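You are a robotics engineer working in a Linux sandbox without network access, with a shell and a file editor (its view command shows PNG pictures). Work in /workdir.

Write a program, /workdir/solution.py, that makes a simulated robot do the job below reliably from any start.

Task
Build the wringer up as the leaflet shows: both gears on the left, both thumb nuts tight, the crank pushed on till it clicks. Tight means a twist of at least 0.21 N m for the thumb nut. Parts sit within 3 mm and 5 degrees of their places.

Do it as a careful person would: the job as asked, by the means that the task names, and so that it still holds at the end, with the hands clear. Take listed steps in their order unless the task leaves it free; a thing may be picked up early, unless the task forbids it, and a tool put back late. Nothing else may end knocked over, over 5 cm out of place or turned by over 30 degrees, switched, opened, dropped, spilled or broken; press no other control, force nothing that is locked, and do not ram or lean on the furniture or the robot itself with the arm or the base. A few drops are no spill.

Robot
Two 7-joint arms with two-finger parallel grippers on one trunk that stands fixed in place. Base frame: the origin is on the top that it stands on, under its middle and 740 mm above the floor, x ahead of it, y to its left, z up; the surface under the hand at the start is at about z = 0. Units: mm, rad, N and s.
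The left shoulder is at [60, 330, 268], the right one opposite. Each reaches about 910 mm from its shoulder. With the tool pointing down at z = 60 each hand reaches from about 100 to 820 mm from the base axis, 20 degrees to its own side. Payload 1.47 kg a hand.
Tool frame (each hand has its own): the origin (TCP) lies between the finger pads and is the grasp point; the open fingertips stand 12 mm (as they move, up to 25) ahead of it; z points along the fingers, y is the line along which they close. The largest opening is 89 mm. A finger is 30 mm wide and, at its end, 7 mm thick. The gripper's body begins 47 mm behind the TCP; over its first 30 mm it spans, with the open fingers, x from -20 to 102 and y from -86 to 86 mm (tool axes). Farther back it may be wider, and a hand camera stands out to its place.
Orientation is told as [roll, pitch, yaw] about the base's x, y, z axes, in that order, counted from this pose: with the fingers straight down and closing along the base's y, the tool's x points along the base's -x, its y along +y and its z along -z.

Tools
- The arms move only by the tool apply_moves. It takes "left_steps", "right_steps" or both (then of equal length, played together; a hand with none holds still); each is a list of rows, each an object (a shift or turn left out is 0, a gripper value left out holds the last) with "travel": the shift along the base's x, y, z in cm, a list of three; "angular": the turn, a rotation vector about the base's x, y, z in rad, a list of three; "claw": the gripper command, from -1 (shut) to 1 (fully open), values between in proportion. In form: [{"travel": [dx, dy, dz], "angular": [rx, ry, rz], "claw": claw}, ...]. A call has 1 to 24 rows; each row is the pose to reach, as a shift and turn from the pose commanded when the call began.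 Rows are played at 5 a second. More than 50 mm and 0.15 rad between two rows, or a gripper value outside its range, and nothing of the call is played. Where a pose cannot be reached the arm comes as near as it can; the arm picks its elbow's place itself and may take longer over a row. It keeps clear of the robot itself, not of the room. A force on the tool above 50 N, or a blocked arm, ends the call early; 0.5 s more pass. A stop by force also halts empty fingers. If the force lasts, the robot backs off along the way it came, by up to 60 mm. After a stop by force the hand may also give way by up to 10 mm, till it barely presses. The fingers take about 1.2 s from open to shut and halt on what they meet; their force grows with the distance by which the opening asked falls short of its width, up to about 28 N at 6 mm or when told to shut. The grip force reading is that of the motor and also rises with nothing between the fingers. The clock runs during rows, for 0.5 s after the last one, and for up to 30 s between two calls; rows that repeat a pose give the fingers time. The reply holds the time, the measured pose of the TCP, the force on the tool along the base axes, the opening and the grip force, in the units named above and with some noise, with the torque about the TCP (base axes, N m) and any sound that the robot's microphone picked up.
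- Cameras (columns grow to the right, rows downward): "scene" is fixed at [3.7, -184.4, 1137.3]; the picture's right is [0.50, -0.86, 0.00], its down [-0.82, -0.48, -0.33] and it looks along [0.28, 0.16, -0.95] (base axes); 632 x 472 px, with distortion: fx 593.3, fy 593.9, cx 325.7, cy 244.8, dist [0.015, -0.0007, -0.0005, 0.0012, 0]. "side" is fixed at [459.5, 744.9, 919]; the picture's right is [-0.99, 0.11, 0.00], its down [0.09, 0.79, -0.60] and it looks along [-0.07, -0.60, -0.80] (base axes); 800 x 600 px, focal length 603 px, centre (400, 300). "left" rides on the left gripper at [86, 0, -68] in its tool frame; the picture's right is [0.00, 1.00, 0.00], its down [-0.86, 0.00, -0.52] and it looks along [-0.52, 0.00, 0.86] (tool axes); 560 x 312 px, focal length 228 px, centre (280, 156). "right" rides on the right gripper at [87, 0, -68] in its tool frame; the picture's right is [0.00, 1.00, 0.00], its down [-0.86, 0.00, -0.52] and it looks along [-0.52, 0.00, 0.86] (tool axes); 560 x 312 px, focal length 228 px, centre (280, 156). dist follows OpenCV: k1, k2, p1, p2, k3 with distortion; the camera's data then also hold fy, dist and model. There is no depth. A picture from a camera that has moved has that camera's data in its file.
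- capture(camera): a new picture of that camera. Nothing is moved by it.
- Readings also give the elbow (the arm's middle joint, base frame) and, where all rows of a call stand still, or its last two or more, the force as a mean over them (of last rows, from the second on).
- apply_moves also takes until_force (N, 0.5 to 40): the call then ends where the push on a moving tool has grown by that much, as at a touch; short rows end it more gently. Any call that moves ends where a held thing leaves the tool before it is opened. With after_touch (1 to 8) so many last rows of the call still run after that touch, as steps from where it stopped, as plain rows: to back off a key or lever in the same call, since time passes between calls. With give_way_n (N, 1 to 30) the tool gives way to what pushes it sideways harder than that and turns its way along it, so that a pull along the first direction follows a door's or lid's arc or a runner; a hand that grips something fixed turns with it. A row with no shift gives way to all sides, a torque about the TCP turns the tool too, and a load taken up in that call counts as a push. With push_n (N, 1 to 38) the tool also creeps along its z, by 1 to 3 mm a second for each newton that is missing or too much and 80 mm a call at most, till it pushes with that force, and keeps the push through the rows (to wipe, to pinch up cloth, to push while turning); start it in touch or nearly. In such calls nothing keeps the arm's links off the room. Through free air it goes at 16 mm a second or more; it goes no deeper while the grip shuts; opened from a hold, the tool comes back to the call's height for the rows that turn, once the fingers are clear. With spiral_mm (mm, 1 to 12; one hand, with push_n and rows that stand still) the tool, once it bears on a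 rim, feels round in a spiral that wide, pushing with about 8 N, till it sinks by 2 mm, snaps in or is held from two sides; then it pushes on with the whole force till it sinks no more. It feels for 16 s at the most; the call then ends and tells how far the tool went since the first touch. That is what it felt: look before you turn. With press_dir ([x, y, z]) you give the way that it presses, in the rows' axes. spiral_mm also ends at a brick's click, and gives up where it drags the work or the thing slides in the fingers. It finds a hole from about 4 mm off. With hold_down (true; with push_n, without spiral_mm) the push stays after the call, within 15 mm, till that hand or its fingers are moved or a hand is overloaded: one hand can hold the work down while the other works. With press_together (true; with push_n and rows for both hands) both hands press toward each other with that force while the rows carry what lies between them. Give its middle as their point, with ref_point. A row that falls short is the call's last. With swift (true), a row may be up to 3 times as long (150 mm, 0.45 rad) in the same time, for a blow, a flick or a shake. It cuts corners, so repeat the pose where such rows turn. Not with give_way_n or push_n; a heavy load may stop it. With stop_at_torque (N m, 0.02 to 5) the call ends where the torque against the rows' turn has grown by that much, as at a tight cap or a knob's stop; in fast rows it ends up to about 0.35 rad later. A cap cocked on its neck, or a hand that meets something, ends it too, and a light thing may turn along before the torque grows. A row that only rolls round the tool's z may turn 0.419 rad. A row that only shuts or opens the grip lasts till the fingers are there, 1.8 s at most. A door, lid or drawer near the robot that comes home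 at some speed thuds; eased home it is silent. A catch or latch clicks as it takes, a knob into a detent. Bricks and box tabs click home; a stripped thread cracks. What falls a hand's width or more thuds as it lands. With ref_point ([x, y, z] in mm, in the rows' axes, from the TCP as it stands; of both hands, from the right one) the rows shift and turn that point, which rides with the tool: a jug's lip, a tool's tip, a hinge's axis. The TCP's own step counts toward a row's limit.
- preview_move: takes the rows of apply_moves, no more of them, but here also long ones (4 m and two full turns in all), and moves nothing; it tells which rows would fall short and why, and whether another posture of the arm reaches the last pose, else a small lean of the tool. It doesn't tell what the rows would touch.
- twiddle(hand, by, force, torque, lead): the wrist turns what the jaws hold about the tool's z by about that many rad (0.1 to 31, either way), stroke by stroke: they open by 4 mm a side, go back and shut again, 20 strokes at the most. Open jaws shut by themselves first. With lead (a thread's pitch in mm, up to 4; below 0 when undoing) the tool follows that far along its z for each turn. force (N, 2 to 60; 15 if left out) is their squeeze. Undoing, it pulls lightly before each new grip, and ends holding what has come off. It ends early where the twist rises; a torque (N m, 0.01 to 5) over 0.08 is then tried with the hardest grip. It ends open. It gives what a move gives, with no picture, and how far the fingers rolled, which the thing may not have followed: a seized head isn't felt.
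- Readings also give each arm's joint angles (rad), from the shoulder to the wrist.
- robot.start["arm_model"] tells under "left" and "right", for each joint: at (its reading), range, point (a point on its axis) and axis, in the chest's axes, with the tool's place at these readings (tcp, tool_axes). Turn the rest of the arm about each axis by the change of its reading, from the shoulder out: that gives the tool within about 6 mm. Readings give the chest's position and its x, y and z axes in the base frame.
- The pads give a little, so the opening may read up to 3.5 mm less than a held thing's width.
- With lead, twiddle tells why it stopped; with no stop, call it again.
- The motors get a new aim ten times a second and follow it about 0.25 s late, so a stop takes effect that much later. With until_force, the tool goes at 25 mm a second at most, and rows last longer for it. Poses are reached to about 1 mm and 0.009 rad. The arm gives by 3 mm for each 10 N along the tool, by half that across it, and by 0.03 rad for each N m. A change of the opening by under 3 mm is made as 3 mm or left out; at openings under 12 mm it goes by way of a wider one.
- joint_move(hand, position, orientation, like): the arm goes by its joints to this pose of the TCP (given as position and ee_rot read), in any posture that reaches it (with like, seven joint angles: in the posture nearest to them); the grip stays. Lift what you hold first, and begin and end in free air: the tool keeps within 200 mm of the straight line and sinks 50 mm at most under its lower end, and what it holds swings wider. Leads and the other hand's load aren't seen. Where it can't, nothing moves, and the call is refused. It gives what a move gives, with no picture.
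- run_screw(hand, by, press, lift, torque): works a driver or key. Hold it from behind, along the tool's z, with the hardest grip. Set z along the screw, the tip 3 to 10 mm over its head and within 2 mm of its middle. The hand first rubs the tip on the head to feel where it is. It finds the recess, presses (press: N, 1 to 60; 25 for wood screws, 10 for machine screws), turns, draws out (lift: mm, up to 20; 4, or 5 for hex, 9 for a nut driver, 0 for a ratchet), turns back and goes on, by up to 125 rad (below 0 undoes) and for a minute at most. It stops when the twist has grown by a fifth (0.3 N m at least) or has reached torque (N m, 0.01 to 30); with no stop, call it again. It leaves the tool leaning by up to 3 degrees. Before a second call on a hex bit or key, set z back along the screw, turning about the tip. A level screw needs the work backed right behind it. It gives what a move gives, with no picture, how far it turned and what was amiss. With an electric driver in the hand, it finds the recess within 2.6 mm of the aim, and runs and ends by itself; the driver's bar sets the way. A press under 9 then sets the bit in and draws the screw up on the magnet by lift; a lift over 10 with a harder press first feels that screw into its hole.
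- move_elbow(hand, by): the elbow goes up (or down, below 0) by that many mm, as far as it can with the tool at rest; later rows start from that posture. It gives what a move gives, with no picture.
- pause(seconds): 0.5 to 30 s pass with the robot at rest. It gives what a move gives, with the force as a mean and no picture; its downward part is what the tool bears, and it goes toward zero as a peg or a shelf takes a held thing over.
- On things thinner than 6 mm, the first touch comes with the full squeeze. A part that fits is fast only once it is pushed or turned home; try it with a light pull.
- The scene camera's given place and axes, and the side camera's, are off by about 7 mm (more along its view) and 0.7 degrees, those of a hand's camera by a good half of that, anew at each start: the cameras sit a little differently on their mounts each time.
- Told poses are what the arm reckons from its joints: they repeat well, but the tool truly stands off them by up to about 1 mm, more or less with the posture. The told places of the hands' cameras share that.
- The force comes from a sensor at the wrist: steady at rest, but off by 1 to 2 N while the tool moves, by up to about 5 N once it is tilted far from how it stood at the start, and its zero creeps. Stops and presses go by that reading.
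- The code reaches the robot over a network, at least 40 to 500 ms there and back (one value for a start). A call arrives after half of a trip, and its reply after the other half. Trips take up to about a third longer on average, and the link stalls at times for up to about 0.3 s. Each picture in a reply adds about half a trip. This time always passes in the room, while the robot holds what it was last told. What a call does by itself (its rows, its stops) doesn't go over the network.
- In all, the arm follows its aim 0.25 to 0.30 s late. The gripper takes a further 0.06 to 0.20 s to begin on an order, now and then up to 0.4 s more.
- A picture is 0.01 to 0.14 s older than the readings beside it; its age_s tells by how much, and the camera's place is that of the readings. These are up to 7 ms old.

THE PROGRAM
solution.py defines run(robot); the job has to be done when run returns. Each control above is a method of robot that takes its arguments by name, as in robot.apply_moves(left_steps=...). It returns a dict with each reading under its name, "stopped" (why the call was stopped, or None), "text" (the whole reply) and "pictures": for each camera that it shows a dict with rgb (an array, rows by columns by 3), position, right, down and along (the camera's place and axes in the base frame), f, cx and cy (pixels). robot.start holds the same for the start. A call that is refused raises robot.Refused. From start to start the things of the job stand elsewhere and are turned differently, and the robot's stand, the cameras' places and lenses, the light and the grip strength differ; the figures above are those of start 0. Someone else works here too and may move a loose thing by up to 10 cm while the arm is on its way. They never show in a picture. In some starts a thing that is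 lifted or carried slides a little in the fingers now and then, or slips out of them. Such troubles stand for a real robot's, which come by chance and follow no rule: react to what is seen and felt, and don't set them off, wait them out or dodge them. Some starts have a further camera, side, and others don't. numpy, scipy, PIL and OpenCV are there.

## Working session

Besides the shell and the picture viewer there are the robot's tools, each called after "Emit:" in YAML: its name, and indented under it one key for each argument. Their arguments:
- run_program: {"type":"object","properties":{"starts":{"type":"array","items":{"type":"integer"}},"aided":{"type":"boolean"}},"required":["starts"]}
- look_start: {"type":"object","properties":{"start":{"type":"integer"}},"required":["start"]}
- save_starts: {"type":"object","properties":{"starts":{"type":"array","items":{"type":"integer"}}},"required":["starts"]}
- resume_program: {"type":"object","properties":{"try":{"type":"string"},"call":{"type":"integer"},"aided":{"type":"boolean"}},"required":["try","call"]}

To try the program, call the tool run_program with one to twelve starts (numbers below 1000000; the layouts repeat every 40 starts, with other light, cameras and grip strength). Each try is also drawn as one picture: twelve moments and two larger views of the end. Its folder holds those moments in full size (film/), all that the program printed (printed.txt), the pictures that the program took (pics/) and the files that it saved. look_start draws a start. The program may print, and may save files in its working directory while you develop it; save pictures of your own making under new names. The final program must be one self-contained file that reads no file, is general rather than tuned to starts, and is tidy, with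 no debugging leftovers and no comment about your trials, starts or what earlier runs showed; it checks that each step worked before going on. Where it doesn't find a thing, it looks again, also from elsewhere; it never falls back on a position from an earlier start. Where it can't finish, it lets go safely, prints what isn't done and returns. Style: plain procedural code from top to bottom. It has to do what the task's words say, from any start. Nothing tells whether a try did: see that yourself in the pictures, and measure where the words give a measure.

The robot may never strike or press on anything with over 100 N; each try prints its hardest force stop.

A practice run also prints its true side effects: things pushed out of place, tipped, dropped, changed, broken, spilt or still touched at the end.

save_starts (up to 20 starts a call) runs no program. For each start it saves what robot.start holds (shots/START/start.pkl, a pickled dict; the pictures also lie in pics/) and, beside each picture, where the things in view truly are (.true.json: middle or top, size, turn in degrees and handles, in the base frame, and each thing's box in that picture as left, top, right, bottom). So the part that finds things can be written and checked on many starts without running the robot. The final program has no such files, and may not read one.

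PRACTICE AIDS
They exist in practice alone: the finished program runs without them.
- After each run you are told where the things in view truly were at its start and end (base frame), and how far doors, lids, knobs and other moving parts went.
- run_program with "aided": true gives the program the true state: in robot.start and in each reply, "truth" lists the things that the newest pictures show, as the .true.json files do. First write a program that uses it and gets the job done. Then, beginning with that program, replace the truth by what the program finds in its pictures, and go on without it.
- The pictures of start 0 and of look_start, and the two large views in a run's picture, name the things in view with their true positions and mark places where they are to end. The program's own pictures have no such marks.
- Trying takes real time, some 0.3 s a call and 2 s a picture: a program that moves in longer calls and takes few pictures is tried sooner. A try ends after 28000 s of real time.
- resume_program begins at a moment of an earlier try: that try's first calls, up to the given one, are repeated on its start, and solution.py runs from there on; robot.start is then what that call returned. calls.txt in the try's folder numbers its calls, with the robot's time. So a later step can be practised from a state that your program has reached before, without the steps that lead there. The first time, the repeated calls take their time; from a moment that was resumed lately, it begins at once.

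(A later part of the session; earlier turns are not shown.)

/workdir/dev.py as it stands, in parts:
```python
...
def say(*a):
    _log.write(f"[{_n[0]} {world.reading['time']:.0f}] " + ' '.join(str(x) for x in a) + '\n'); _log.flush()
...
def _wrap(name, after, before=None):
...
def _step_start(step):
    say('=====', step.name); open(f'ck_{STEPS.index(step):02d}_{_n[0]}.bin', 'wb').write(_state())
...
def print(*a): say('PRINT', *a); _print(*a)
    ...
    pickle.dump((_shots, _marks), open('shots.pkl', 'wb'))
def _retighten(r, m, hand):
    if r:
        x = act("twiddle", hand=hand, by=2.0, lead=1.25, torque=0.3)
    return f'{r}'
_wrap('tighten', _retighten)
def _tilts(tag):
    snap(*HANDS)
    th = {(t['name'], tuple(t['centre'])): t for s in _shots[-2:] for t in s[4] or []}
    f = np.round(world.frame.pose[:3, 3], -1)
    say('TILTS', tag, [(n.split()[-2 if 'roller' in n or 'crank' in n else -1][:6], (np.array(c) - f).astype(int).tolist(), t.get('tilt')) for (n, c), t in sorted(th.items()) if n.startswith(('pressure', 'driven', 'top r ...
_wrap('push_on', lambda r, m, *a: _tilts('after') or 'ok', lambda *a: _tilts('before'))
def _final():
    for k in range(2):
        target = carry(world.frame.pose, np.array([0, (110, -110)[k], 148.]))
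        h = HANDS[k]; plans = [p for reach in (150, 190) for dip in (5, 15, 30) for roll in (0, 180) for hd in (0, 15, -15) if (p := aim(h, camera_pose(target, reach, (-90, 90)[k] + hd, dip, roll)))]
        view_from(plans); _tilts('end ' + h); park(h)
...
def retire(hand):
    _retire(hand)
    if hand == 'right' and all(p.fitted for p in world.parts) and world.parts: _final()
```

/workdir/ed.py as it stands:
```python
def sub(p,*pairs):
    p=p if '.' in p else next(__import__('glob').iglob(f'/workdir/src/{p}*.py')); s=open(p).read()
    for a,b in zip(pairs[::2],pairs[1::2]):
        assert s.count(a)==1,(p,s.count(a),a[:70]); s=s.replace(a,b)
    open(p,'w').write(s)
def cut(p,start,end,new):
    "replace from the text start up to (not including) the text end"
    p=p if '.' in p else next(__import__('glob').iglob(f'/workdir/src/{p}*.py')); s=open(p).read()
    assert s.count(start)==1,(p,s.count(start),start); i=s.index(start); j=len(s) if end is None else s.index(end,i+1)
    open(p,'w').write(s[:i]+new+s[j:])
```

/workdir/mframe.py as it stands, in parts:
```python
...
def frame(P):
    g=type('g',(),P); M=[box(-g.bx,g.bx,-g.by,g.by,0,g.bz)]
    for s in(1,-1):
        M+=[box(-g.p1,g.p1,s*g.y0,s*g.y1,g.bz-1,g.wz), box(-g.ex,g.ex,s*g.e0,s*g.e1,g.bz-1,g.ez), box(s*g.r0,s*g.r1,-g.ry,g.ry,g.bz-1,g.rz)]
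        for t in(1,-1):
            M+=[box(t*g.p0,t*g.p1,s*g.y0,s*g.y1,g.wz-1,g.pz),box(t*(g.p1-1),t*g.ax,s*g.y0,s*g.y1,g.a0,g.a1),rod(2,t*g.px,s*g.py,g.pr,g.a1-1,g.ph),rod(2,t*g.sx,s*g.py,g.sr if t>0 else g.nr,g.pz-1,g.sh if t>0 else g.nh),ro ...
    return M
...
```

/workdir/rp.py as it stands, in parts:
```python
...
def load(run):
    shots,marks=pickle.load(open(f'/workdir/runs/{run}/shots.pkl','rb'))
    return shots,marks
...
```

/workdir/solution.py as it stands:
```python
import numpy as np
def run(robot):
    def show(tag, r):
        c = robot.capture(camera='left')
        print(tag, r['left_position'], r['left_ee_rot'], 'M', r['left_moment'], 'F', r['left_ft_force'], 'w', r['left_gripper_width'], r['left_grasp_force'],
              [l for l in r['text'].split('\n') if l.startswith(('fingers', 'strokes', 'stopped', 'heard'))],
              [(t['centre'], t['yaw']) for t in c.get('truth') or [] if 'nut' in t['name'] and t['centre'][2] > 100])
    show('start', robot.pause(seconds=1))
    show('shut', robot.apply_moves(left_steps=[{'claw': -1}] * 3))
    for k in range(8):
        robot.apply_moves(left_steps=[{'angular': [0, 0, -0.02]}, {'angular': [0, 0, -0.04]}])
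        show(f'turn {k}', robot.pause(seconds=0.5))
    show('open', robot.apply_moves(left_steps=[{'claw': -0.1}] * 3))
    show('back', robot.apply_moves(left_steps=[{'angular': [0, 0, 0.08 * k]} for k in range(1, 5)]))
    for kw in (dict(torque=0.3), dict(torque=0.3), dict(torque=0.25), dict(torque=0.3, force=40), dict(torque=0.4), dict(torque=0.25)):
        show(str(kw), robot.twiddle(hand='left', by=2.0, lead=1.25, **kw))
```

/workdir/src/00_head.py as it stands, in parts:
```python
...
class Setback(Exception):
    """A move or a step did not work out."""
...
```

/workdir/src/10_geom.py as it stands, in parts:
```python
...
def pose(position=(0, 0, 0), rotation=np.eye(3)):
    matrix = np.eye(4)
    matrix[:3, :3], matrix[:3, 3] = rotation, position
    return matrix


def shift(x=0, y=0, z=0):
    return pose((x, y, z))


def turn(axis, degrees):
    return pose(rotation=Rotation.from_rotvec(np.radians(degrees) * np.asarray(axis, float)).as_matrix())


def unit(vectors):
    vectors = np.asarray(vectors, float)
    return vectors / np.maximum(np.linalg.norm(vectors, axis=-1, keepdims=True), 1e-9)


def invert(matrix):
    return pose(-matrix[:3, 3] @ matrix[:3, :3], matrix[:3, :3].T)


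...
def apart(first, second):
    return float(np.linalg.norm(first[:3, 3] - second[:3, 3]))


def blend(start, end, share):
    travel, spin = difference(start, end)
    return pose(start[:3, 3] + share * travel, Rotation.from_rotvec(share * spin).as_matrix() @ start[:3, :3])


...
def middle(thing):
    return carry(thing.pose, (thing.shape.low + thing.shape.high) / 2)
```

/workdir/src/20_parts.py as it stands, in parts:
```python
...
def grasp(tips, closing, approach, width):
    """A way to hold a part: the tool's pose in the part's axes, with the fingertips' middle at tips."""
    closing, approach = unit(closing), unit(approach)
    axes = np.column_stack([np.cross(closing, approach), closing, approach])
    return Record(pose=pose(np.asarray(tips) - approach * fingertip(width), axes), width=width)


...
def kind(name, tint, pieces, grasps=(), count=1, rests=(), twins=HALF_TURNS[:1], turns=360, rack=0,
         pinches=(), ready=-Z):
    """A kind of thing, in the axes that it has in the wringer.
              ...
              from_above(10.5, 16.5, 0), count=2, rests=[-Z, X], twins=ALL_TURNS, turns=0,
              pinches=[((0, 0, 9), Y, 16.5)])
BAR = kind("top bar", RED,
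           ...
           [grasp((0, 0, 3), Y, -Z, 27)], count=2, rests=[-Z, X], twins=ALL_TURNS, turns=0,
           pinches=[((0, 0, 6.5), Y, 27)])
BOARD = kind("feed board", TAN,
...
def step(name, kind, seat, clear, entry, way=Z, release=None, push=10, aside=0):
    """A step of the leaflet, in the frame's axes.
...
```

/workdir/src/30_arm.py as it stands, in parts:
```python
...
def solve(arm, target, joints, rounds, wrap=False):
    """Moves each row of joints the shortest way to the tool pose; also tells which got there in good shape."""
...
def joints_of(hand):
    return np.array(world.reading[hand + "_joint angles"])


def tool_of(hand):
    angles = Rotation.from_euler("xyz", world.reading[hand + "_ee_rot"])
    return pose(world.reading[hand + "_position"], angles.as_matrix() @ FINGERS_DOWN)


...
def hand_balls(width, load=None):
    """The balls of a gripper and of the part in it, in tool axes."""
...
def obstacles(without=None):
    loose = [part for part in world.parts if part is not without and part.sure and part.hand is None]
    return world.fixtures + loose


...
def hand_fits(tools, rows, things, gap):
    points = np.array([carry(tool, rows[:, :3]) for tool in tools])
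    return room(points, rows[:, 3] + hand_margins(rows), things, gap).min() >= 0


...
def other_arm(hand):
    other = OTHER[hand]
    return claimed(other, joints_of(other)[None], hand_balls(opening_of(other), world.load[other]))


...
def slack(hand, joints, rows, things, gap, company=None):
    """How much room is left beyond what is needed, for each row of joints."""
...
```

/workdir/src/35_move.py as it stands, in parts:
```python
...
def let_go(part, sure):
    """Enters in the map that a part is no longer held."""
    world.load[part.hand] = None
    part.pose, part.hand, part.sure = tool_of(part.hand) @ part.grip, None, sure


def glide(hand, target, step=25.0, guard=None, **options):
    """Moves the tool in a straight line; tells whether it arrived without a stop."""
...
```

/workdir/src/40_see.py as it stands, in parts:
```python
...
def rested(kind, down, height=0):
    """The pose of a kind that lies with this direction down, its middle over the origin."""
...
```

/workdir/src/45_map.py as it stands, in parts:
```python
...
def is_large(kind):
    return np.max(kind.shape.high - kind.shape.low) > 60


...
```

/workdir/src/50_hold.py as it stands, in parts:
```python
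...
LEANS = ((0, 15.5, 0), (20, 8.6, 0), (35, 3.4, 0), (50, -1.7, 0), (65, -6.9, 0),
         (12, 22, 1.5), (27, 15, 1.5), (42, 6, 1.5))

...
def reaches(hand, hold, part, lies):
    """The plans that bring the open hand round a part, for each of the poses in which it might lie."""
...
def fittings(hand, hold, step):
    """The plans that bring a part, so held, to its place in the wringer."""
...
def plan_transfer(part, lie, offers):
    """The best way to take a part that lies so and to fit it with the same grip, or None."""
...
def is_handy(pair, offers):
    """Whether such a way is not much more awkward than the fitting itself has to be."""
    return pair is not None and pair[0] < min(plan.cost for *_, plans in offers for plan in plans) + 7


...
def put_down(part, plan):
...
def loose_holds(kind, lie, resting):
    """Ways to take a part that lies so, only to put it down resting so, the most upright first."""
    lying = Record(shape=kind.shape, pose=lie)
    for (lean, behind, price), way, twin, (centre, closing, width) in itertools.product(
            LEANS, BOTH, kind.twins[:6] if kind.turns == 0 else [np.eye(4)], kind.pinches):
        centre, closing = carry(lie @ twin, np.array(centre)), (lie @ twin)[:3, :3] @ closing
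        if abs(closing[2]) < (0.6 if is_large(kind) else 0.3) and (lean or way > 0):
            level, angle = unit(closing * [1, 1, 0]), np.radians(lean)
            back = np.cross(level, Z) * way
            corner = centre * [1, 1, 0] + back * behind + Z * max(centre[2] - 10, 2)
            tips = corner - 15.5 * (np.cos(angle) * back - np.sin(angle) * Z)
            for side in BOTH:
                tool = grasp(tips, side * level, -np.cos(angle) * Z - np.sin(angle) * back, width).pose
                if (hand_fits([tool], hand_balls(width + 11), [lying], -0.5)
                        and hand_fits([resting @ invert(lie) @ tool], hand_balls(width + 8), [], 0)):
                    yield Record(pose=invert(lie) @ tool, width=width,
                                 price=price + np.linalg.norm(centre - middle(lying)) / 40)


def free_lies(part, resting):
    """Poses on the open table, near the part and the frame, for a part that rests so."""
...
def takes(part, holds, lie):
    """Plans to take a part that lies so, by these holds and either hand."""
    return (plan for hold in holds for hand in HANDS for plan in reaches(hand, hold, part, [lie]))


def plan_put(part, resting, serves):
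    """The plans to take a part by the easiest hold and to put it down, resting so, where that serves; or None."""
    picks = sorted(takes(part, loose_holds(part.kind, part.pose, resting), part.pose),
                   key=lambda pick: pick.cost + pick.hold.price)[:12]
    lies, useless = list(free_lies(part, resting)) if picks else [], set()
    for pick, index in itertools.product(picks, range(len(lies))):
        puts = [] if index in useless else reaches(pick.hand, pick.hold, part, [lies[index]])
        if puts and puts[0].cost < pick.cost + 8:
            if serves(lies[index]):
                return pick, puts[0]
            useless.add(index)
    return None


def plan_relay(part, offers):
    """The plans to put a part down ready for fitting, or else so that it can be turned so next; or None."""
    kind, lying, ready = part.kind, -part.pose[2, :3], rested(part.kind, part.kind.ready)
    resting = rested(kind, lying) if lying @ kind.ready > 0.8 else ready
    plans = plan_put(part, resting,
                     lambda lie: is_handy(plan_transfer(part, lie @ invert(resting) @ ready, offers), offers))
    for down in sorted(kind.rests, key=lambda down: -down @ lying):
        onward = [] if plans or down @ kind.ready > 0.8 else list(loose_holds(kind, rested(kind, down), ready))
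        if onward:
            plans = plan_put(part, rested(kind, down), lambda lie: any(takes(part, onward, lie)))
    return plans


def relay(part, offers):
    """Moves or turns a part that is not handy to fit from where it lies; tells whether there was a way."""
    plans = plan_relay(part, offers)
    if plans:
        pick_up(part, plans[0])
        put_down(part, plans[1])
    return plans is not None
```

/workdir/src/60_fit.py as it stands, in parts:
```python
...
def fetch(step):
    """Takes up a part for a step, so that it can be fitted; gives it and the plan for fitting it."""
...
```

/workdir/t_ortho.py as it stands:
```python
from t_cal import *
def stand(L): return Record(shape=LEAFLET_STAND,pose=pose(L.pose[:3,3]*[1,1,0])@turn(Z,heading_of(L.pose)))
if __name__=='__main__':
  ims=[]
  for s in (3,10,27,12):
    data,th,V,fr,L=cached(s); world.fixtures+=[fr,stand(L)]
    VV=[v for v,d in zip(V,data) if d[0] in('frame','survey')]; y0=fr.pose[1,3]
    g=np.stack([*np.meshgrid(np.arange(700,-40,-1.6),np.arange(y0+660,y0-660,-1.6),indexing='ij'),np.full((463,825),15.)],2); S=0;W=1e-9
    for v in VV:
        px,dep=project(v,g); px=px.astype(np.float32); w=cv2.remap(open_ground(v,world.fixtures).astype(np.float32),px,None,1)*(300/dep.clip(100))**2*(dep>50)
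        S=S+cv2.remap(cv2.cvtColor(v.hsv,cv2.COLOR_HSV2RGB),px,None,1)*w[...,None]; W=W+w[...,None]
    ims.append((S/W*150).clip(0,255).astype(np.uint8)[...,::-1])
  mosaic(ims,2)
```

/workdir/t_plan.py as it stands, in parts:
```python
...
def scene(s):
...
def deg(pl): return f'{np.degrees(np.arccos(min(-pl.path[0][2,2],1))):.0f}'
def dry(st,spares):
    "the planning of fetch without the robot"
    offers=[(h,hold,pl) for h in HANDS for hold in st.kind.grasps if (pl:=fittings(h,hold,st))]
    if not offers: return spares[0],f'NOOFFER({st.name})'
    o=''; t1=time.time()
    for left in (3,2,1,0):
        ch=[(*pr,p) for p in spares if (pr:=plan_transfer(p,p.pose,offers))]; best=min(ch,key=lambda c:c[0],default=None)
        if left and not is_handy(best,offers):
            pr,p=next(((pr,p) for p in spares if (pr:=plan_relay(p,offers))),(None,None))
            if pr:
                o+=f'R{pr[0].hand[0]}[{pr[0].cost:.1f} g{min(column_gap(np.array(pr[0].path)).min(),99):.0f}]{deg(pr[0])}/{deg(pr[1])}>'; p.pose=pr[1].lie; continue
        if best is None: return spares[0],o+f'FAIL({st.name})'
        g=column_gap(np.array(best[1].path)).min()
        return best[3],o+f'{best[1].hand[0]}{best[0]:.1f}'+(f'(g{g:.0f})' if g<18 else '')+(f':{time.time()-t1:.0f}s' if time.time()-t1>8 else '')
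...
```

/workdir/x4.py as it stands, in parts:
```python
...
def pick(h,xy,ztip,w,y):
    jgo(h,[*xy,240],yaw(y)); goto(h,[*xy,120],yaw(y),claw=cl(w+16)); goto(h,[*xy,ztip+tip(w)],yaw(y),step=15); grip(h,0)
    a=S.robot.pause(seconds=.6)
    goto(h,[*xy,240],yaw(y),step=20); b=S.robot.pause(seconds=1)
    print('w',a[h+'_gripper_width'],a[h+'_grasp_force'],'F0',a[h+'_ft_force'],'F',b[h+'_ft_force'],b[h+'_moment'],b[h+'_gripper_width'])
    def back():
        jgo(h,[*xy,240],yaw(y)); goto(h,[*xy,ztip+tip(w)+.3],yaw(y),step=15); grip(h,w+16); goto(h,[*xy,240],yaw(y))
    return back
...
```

```bash
cd /workdir; cat > e.py <<'E'
from ed import *
sub('50','''(12, 22, 1.5), (27, 15, 1.5), (42, 6, 1.5))''','''(12, 22, 1.5), (27, 15, 1.5), (42, 6, 1.5), (52, 3, 1.5), (62, 0.5, 1.5))''',
'''    """Ways to take a part that lies so, only to put it down resting so, the most upright first."""''',
'''    """Ways to take a part that lies so, only to put it down resting so.

    Where the fingertips come down on the table first, a small part is let go that little way above it.
    """''',
'''                if (hand_fits([tool], hand_balls(width + 11), [lying], -0.5)
                        and hand_fits([resting @ invert(lie) @ tool], hand_balls(width + 8), [], 0)):
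                    yield Record(pose=invert(lie) @ tool, width=width,
                                 price=price + np.linalg.norm(centre - middle(lying)) / 40)''',
'''                lifts = [lift for lift in ((0,) if is_large(kind) else (0, 3, 5, 7, 9, 11))
                         if hand_fits([shift(z=lift) @ resting @ invert(lie) @ tool], hand_balls(width + 8), [], 0)]
                if lifts and hand_fits([tool], hand_balls(width + 11), [lying], -0.5):
                    yield Record(pose=invert(lie) @ tool, width=width, lift=lifts[0],
                                 price=price + lifts[0] / 2 + np.linalg.norm(centre - middle(lying)) / 40)''',
'''reaches(pick.hand, pick.hold, part, [lies[index]])''','''reaches(pick.hand, pick.hold, part, [shift(z=pick.hold.lift) @ lies[index]])''')
sub('t_plan.py',"p.pose=pr[1].lie; continue","o+=f'h{pr[0].hold.lift}' if pr[0].hold.lift else ''; p.pose=shift(z=-pr[0].hold.lift)@pr[1].lie; continue")
E
python3 e.py; rm v/fail_*; (timeout 570 python3 t_drop.py 1 0 3 8 10 12 13 16 20 > o1.txt 2>&1 &) ; timeout 570 python3 t_drop.py 2 27 30 34 35 38 9 21 1 > o2.txt 2>&1; sleep 5; cat o1.txt o2.txt | wc -l; grep -h -e FAIL -e Error o1.txt o2.txt; echo; grep -h ">h" o1.txt | cut -c1-170 | head -30
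```

```text
236
0 11 nut rest 1 [ 153. -293.] near 239 col 100 FAIL(right thumb nut)
3 8 spring rest 1 [ 225. -276.] near 42 col 174 FAIL(right spring)
12 2 fork rest 3 [428. -84.] near 9 col 436 FAIL(right bearing fork)
13 6 block rest 2 [221. -42.] near 2 col 225 FAIL(right pressure block)
16 14 crank rest 0 [679. 435.] near 105 col 628 Rl[0.1 g99]0/0>Rl[0.0 g99]0/0>Rl[0.1 g99]0/0>FAIL(crank)
30 1 fork rest 3 [123.  15.] near 20 col 123 FAIL(left bearing fork)
9 2 fork rest 3 [207.  24.] near 4 col 209 FAIL(right bearing fork)

0 5 block rest 2 [127.  15.] near 48 col 128 Rl[0.8 g19]27/63>h5r0.7
0 7 spring rest 1 [246. -27.] near 25 col 247 Rr[1.7 g99]27/63>h3l0.4
0 10 nut rest 1 [ 117. -172.] near 108 col 168 Rr[4.8 g29]27/63>h5l0.4
3 2 fork rest 3 [ 273. -317.] near 60 col 213 Rr[5.4 g17]50/40>h3Rl[1.4 g42]35/55>l2.2
3 6 block rest 3 [ 400. -204.] near 26 col 363 Rr[0.9 g99]35/2>Rr[0.9 g99]27/63>h5l2.2
3 10 nut rest 1 [ 289. -304.] near 64 col 230 Rr[0.6 g99]27/63>h5l3.5
8 5 block rest 4 [ 259. -626.] near 25 col 356 Rr[1.0 g99]0/54>Rr[0.7 g99]27/63>h5r1.7
8 8 spring rest 1 [ 492. -289.] near 45 col 434 Rr[1.2 g99]27/63>h3r0.4
8 10 nut rest 1 [ 251. -617.] near 80 col 345 Rr[4.5 g99]27/63>h5r1.8
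8 11 nut rest 1 [ 359. -674.] near 124 col 456 Rr[0.7 g99]27/63>h5r0.3
10 5 block rest 2 [ 304. -330.] near 44 col 244 Rl[1.1 g59]27/63>h5l0.8
10 6 block rest 4 [ 275. -355.] near 64 col 217 Rr[0.7 g99]35/19>Rl[1.1 g81]27/63>h5l0.6
10 10 nut rest 1 [ 285. -270.] near 87 col 233 Rl[0.1 g90]0/0>Rr[2.0 g99]27/63>h5l0.5
10 11 nut rest 1 [ 416. -497.] near 74 col 393 Rr[2.7 g99]27/63>h5r0.3
12 5 block rest 4 [ 263. -174.] near 85 col 256 Rl[0.4 g99]0/54>Rr[0.7 g99]27/63>h5l3.3
12 6 block rest 1 [ 192. -382.] near 85 col 142 Rl[1.0 g36]27/63>h5l0.5
12 8 spring rest 1 [492. -49.] near 38 col 495 Rr[0.1 g99]0/0>Rr[0.8 g99]27/63>h3r0.4
12 11 nut rest 1 [ 230. -188.] near 110 col 221 Rl[0.7 g71]27/63>h5l0.3
13 1 fork rest 2 [176. -38.] near 26 col 180 Rl[0.8 g26]20/70>h3r0.7
13 5 block rest 4 [ 205. -105.] near 20 col 230 Rl[1.3 g90]0/54>Rl[1.1 g60]27/63>h5l1.7
13 10 nut rest 1 [ 117. -185.] near 153 col 156 Rl[0.2 g34]0/0>Rl[0.9 g99]27/63>h5l0.4
16 2 fork rest 3 [ 273. -161.] near 65 col 272 Rr[0.9 g99]27/63>Rl[4.0 g99]20/70>h3l0.5
16 5 block rest 3 [ 139. -404.] near 55 col 108 Rr[7.7 g6]62/25>Rl[1.2 g88]27/63>h5l0.5
16 7 spring rest 1 [ 313. -226.] near 103 col 274 Rr[3.7 g99]27/63>h3l0.5
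16 11 nut rest 1 [ 210. -397.] near 273 col 164 Rl[1.0 g55]27/63>h5l0.3
20 1 fork rest 3 [256. -67.] near 21 col 265 Rl[0.7 g99]27/63>Rl[0.9 g60]20/70>h3l1.8
20 5 block rest 1 [373.  71.] near 7 col 380 Rl[1.4 g99]12/12>Rr[0.8 g99]27/63>h5r0.8
20 6 block rest 2 [ 185. -257.] near 82 col 145 Rl[1.2 g35]27/63>h5l0.7
20 7 spring rest 1 [ 64. 141.] near 86 col 155 Rr[2.8 g11]12/12>Rr[1.7 g44]27/63>h3r0.6
```

```bash
cd /workdir; cat > e.py <<'E'
from ed import *
cut('50','            level, angle = unit(closing','                lifts =','''            level, angle = unit(closing * [1, 1, 0]), np.radians(lean)
            back = np.cross(level, Z) * way
            along = -np.cos(angle) * Z - np.sin(angle) * back
            corner = centre * [1, 1, 0] + back * behind + Z * max(centre[2] - 10, 2)
            tips = corner - 15.5 * (np.cos(angle) * back - np.sin(angle) * Z)
            for side in BOTH if kind.turns or (tips - centre) @ along > 0 else ():
                tool = grasp(tips, side * level, along, width).pose
''')
E
python3 e.py; cat > x1.py <<'E'
from t_plan import *
def setup(f):
    s,j,lie=pickle.load(open(f,'rb')); scene(s)
    for st in STEPS[:j]:
        p=[p for p in world.parts if p.kind is st.kind and not p.fitted and p.sure][0]; p.fitted=True; p.pose=world.frame.pose@st.seat
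    st=STEPS[j]; p=[p for p in world.parts if p.kind is st.kind and not p.fitted and p.sure][0]; p.pose=lie; return st,p
if __name__=='__main__':
  for f in sys.argv[1:]:
    st,p=setup(f); offers=[(h,hold,pl) for h in HANDS for hold in st.kind.grasps if (pl:=fittings(h,hold,st))]
    print(f,world.frame.pose[:2,3],[(h,round(min(x.cost for x in pl),1)) for h,_,pl in offers])
    for i in range(3):
        ready=rested(p.kind,p.kind.ready); hs=list(loose_holds(p.kind,p.pose,ready)); pk=list(takes(p,hs,p.pose))
        print(' at',middle(p).round(),'holds',len(hs),'picks',[(x.hand[0],deg(x),round(x.cost,1),x.hold.lift) for x in pk][:14],'lies',len(list(free_lies(p,ready))))
        pr=plan_relay(p,offers)
        if not pr: break
        p.pose=shift(z=-pr[0].hold.lift)@pr[1].lie
        if plan_transfer(p,p.pose,offers): print(' ok'); break
E
python3 x1.py v/fail_16_14_1.pkl v/fail_3_8_1.pkl v/fail_0_11_1.pkl v/fail_12_2_1.pkl
```

```text
v/fail_16_14_1.pkl [340.  50.] [('right', np.float64(4.0)), ('right', np.float64(3.5)), ('right', np.float64(3.2))]
 at [679. 435.  12.] holds 12 picks [('l', '20', np.float64(1.8), 0), ('l', '12', np.float64(0.4), 0)] lies 192
 at [630. 390.  12.] holds 12 picks [('l', '20', np.float64(0.6), 0), ('l', '12', np.float64(0.3), 0)] lies 178
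 at [595. 355.  12.] holds 12 picks [('l', '20', np.float64(0.6), 0), ('l', '12', np.float64(0.4), 0), ('l', '27', np.float64(0.9), 0), ('l', '27', np.float64(0.7), 0)] lies 160
v/fail_3_8_1.pkl [ 290. -100.] [('left', np.float64(0.2)), ('left', np.float64(1.1)), ('left', np.float64(1.2)), ('right', np.float64(0.9)), ('right', np.float64(0.9)), ('right', np.float64(1.4))]
 at [ 225. -276.    8.] holds 4 picks [] lies 320
v/fail_0_11_1.pkl [340.  50.] [('left', np.float64(0.1)), ('right', np.float64(0.1))]
 at [ 153. -293.   14.] holds 4 picks [] lies 320
v/fail_12_2_1.pkl [340.  50.] [('left', np.float64(0.2)), ('left', np.float64(1.1)), ('left', np.float64(1.2)), ('right', np.float64(0.2)), ('right', np.float64(1.0)), ('right', np.float64(1.2))]
 at [428. -84.  25.] holds 0 picks [] lies 310
```

```bash
cd /workdir; cat > e.py <<'E'
from ed import *
cut('50','def plan_relay','def relay','''def plan_relay(part, offers):
    """The plans to put a part down ready for fitting, or else so that it can be turned so next; or None."""
    kind, lying, ready = part.kind, -part.pose[2, :3], rested(part.kind, part.kind.ready)
    upright = lying @ kind.ready > 0.8
    resting = rested(kind, lying) if upright else ready
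    plans = plan_put(part, resting,
                     lambda lie: is_handy(plan_transfer(part, lie @ invert(resting) @ ready, offers), offers))
    for down in sorted(kind.rests, key=lambda down: -down @ lying):
        onward = [] if plans or down @ kind.ready > 0.8 else list(loose_holds(kind, rested(kind, down), ready))
        if onward:
            plans = plan_put(part, rested(kind, down), lambda lie: len(list(takes(part, onward, lie))) > len(onward) / 3)
    if plans or upright:
        return plans
    return plan_put(part, rested(kind, lying), lambda lie: apart(lie, part.pose) > 80)


''')
sub('20','pinches=[((0, 0, 9), Y, 16.5)])','pinches=[((0, 0, 9), Y, 16.5), ((0, 0, 9), Z, 18)])',
 'pinches=[((0, 0, 6.5), Y, 27)])','pinches=[((0, 0, 6.5), Y, 27), ((0, 0, 6.5), Z, 13)])')
E
python3 e.py; rm v/fail_*; (timeout 570 python3 t_drop.py 3 0 3 8 10 12 13 16 20 > o1.txt 2>&1 &) ; timeout 570 python3 t_drop.py 4 27 30 34 35 38 9 21 1 > o2.txt 2>&1; sleep 5; cat o1.txt o2.txt | wc -l; grep -h -e FAIL -e Error o1.txt o2.txt; echo; grep -h -e "R.*R.*R" -e "[0-9]s$" o1.txt o2.txt | cut -c1-170 | head -40
```

```text
230
3 14 crank rest 1 [544. 200.] near 2 col 501 FAIL(crank)
8 11 nut rest 0 [ 417. -331.] near 2 col 358 FAIL(right thumb nut)
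13 1 fork rest 1 [74. 55.] near 9 col 92 FAIL(left bearing fork)
38 5 block rest 1 [ 485. -775.] near 4 col 615 FAIL(left pressure block)
1 8 spring rest 1 [417. 130.] near 7 col 409 FAIL(right spring)

0 7 spring rest 1 [203. -12.] near 67 col 203 Rr[0.2 g85]0/0>Rr[1.1 g84]42/48>h7l0.4:18s
12 7 spring rest 1 [ 605. -275.] near 30 col 547 Rr[0.1 g99]0/0>Rl[4.6 g99]42/48>h7l0.5:10s
12 8 spring rest 1 [443. -26.] near 33 col 444 Rr[0.1 g99]0/0>Rr[1.2 g99]42/48>h7r0.4:12s
12 11 nut rest 0 [  31. -196.] near 126 col 137 Rl[1.5 g23]35/35>l0.4:18s
13 7 spring rest 1 [145. 202.] near 74 col 154 Rr[0.4 g27]0/0>Rl[4.3 g20]42/48>h7r0.8:19s
16 13 board rest 0 [481. 145.] near 5 col 460 Rl[1.1 g99]35/35>r2.6:9s
27 1 fork rest 2 [138. 172.] near 67 col 176 Rr[0.5 g50]0/0>Rr[0.9 g47]20/70>h3r0.5:11s
27 7 spring rest 1 [175. 151.] near 45 col 213 Rr[0.2 g50]0/0>Rl[1.1 g48]42/48>h7r0.6:21s
30 6 block rest 4 [ 423. -148.] near 11 col 406 Rr[3.9 g99]27/27>Rl[2.5 g99]42/12>Rr[1.8 g99]27/63>h5r0.5
38 12 board rest 0 [160. 187.] near 70 col 175 Rr[0.1 g51]0/0>l6.6:10s
9 10 nut rest 1 [228. -37.] near 2 col 231 Rl[0.9 g63]27/27>Rr[0.7 g63]27/63>h5l1.4:10s
```

```bash
cd /workdir; cat > drop.py <<'E'


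# ======== deliberate drops (development only)
_dropped, _nofit, _now = set(), [False], [None]
_rng = np.random.default_rng(int(''.join(c for c in __import__('os').getcwd().split('start')[-1] if c.isdigit()) or 0))
_pick = pick_up
def pick_up(part, plan):
    _pick(part, plan)
    if _now[0] in _dropped: return
    _dropped.add(_now[0]); hand = plan.hand; rows = hand_balls(part.width + 14, part); things = obstacles() + world.unknown
    for attempt in range(30):
        tilt = _rng.choice([0, 0, 30, -30, 55, -55]) if not is_large(part.kind) else _rng.choice([0, 0, 0, 8, -8])
        here = world.commanded[hand]; top = shift(z=_rng.uniform(10, 70)) @ here @ turn(Y, tilt)
        way = turn(Z, _rng.uniform(-60, 60))[:3, :3] @ unit((middle(world.frame) - here[:3, 3]) * [1, 1, 0]); pace = _rng.choice([0, 10, 20, 35])
        path = [top] + [pose(way * pace * k) @ top for k in (2, 4, 6)]; j = joints_of(hand)[None]; ok = True
        for t in [blend(here, top, .5)] + path:
            j, good = solve(world.arms[hand], t, j, 10); ok = ok and good[0] and slack(hand, j, rows, things, 12, other_arm(hand))[0] > 0
        if ok: break
    else: top, pace, tilt = here, 0, 0
    glide(hand, top); claw = 2 * min(part.width + 14, 89) / 89 - 1; let_go(part, sure=False)
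    r = act('apply_moves', **{hand + '_steps': [{'travel': (way * pace * k / 10).tolist(), **({'claw': claw} if k > 1 else {})} for k in range(1, 7)]})
    act('pause', seconds=1); world.commanded[hand] = tool_of(hand); part.pose = world.commanded[hand] @ part.grip
    say('DROP', part.kind.name, f'tilt {tilt} pace {pace} from', middle(part))
    raise Setback('dropped on purpose')
_do = do_step
def do_step(step):
    _now[0] = step.name
    if not _nofit[0]: return _do(step)
    _step_start(step); part, plan = fetch(step); put_down(part, part.home); part.fitted = True
_complete = complete
def complete(step):
    global _fails
    _fails = 0
    try: _complete(step)
    except Setback as e:
        say('FAILED', step.name, e); _nofit[0] = True
        if any(world.load.values()): raise
        sp = [p for p in world.parts if p.kind is step.kind and not p.fitted]; p = min(sp, key=lambda p: p.sure); p.fitted = True; p.sure = False
_find = find_again
def find_again(part):
    global _fails
    if _fails > 0: raise Setback('not found again')
    try: _find(part)
    except Setback: _fails += 1; raise
_shove, _shoves = shove, [0]
def shove(hand, travel, guard):
    _shoves[0] += 1
    _shove(hand, travel, 6 if _shoves[0] == 1 else guard); say('shove', guard, world.reading[hand + '_ft_force'], tool_of(hand)[:3, 3])
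_wrap('claim', lambda r, m, f: 'TRUTH ' + str([(t['centre'], t['yaw'], t.get('tilt')) for t in {tuple(t['centre']): t for s in _shots[-2:] for t in s[4] or []}.values() if t['name'].startswith(f.kind.name) and np.linalg.norm(t['centre'] - middle(f)) < 40]) if _now[0] else None)
E
python3 - <<'E'
from ed import *
cut('dev.py','def _retighten','def _tilts',"_wrap('tighten', lambda r, m, h: r)\n")
sub('dev.py',"_wrap('push_on', lambda r, m, *a: _tilts('after') or 'ok', lambda *a: _tilts('before'))","_wrap('try_crank', lambda r, m, *a: _tilts('after') or 'ok', lambda *a: _tilts('before'))",
"    if hand == 'right' and all(p.fitted for p in world.parts) and world.parts: _final()","    if hand == 'right' and world.parts and all(p.fitted and p.sure for p in world.parts): _final()")
E
cat build.sh; ./build.sh dev.py drop.py; python3 -c "import solution"
```

```text
#!/bin/bash
# usage: build.sh [extra files...]  -> solution.py
cd /workdir; cat src/[0-9]*.py "$@" > solution.py; python3 -m py_compile solution.py && wc -l solution.py
2059 solution.py
```

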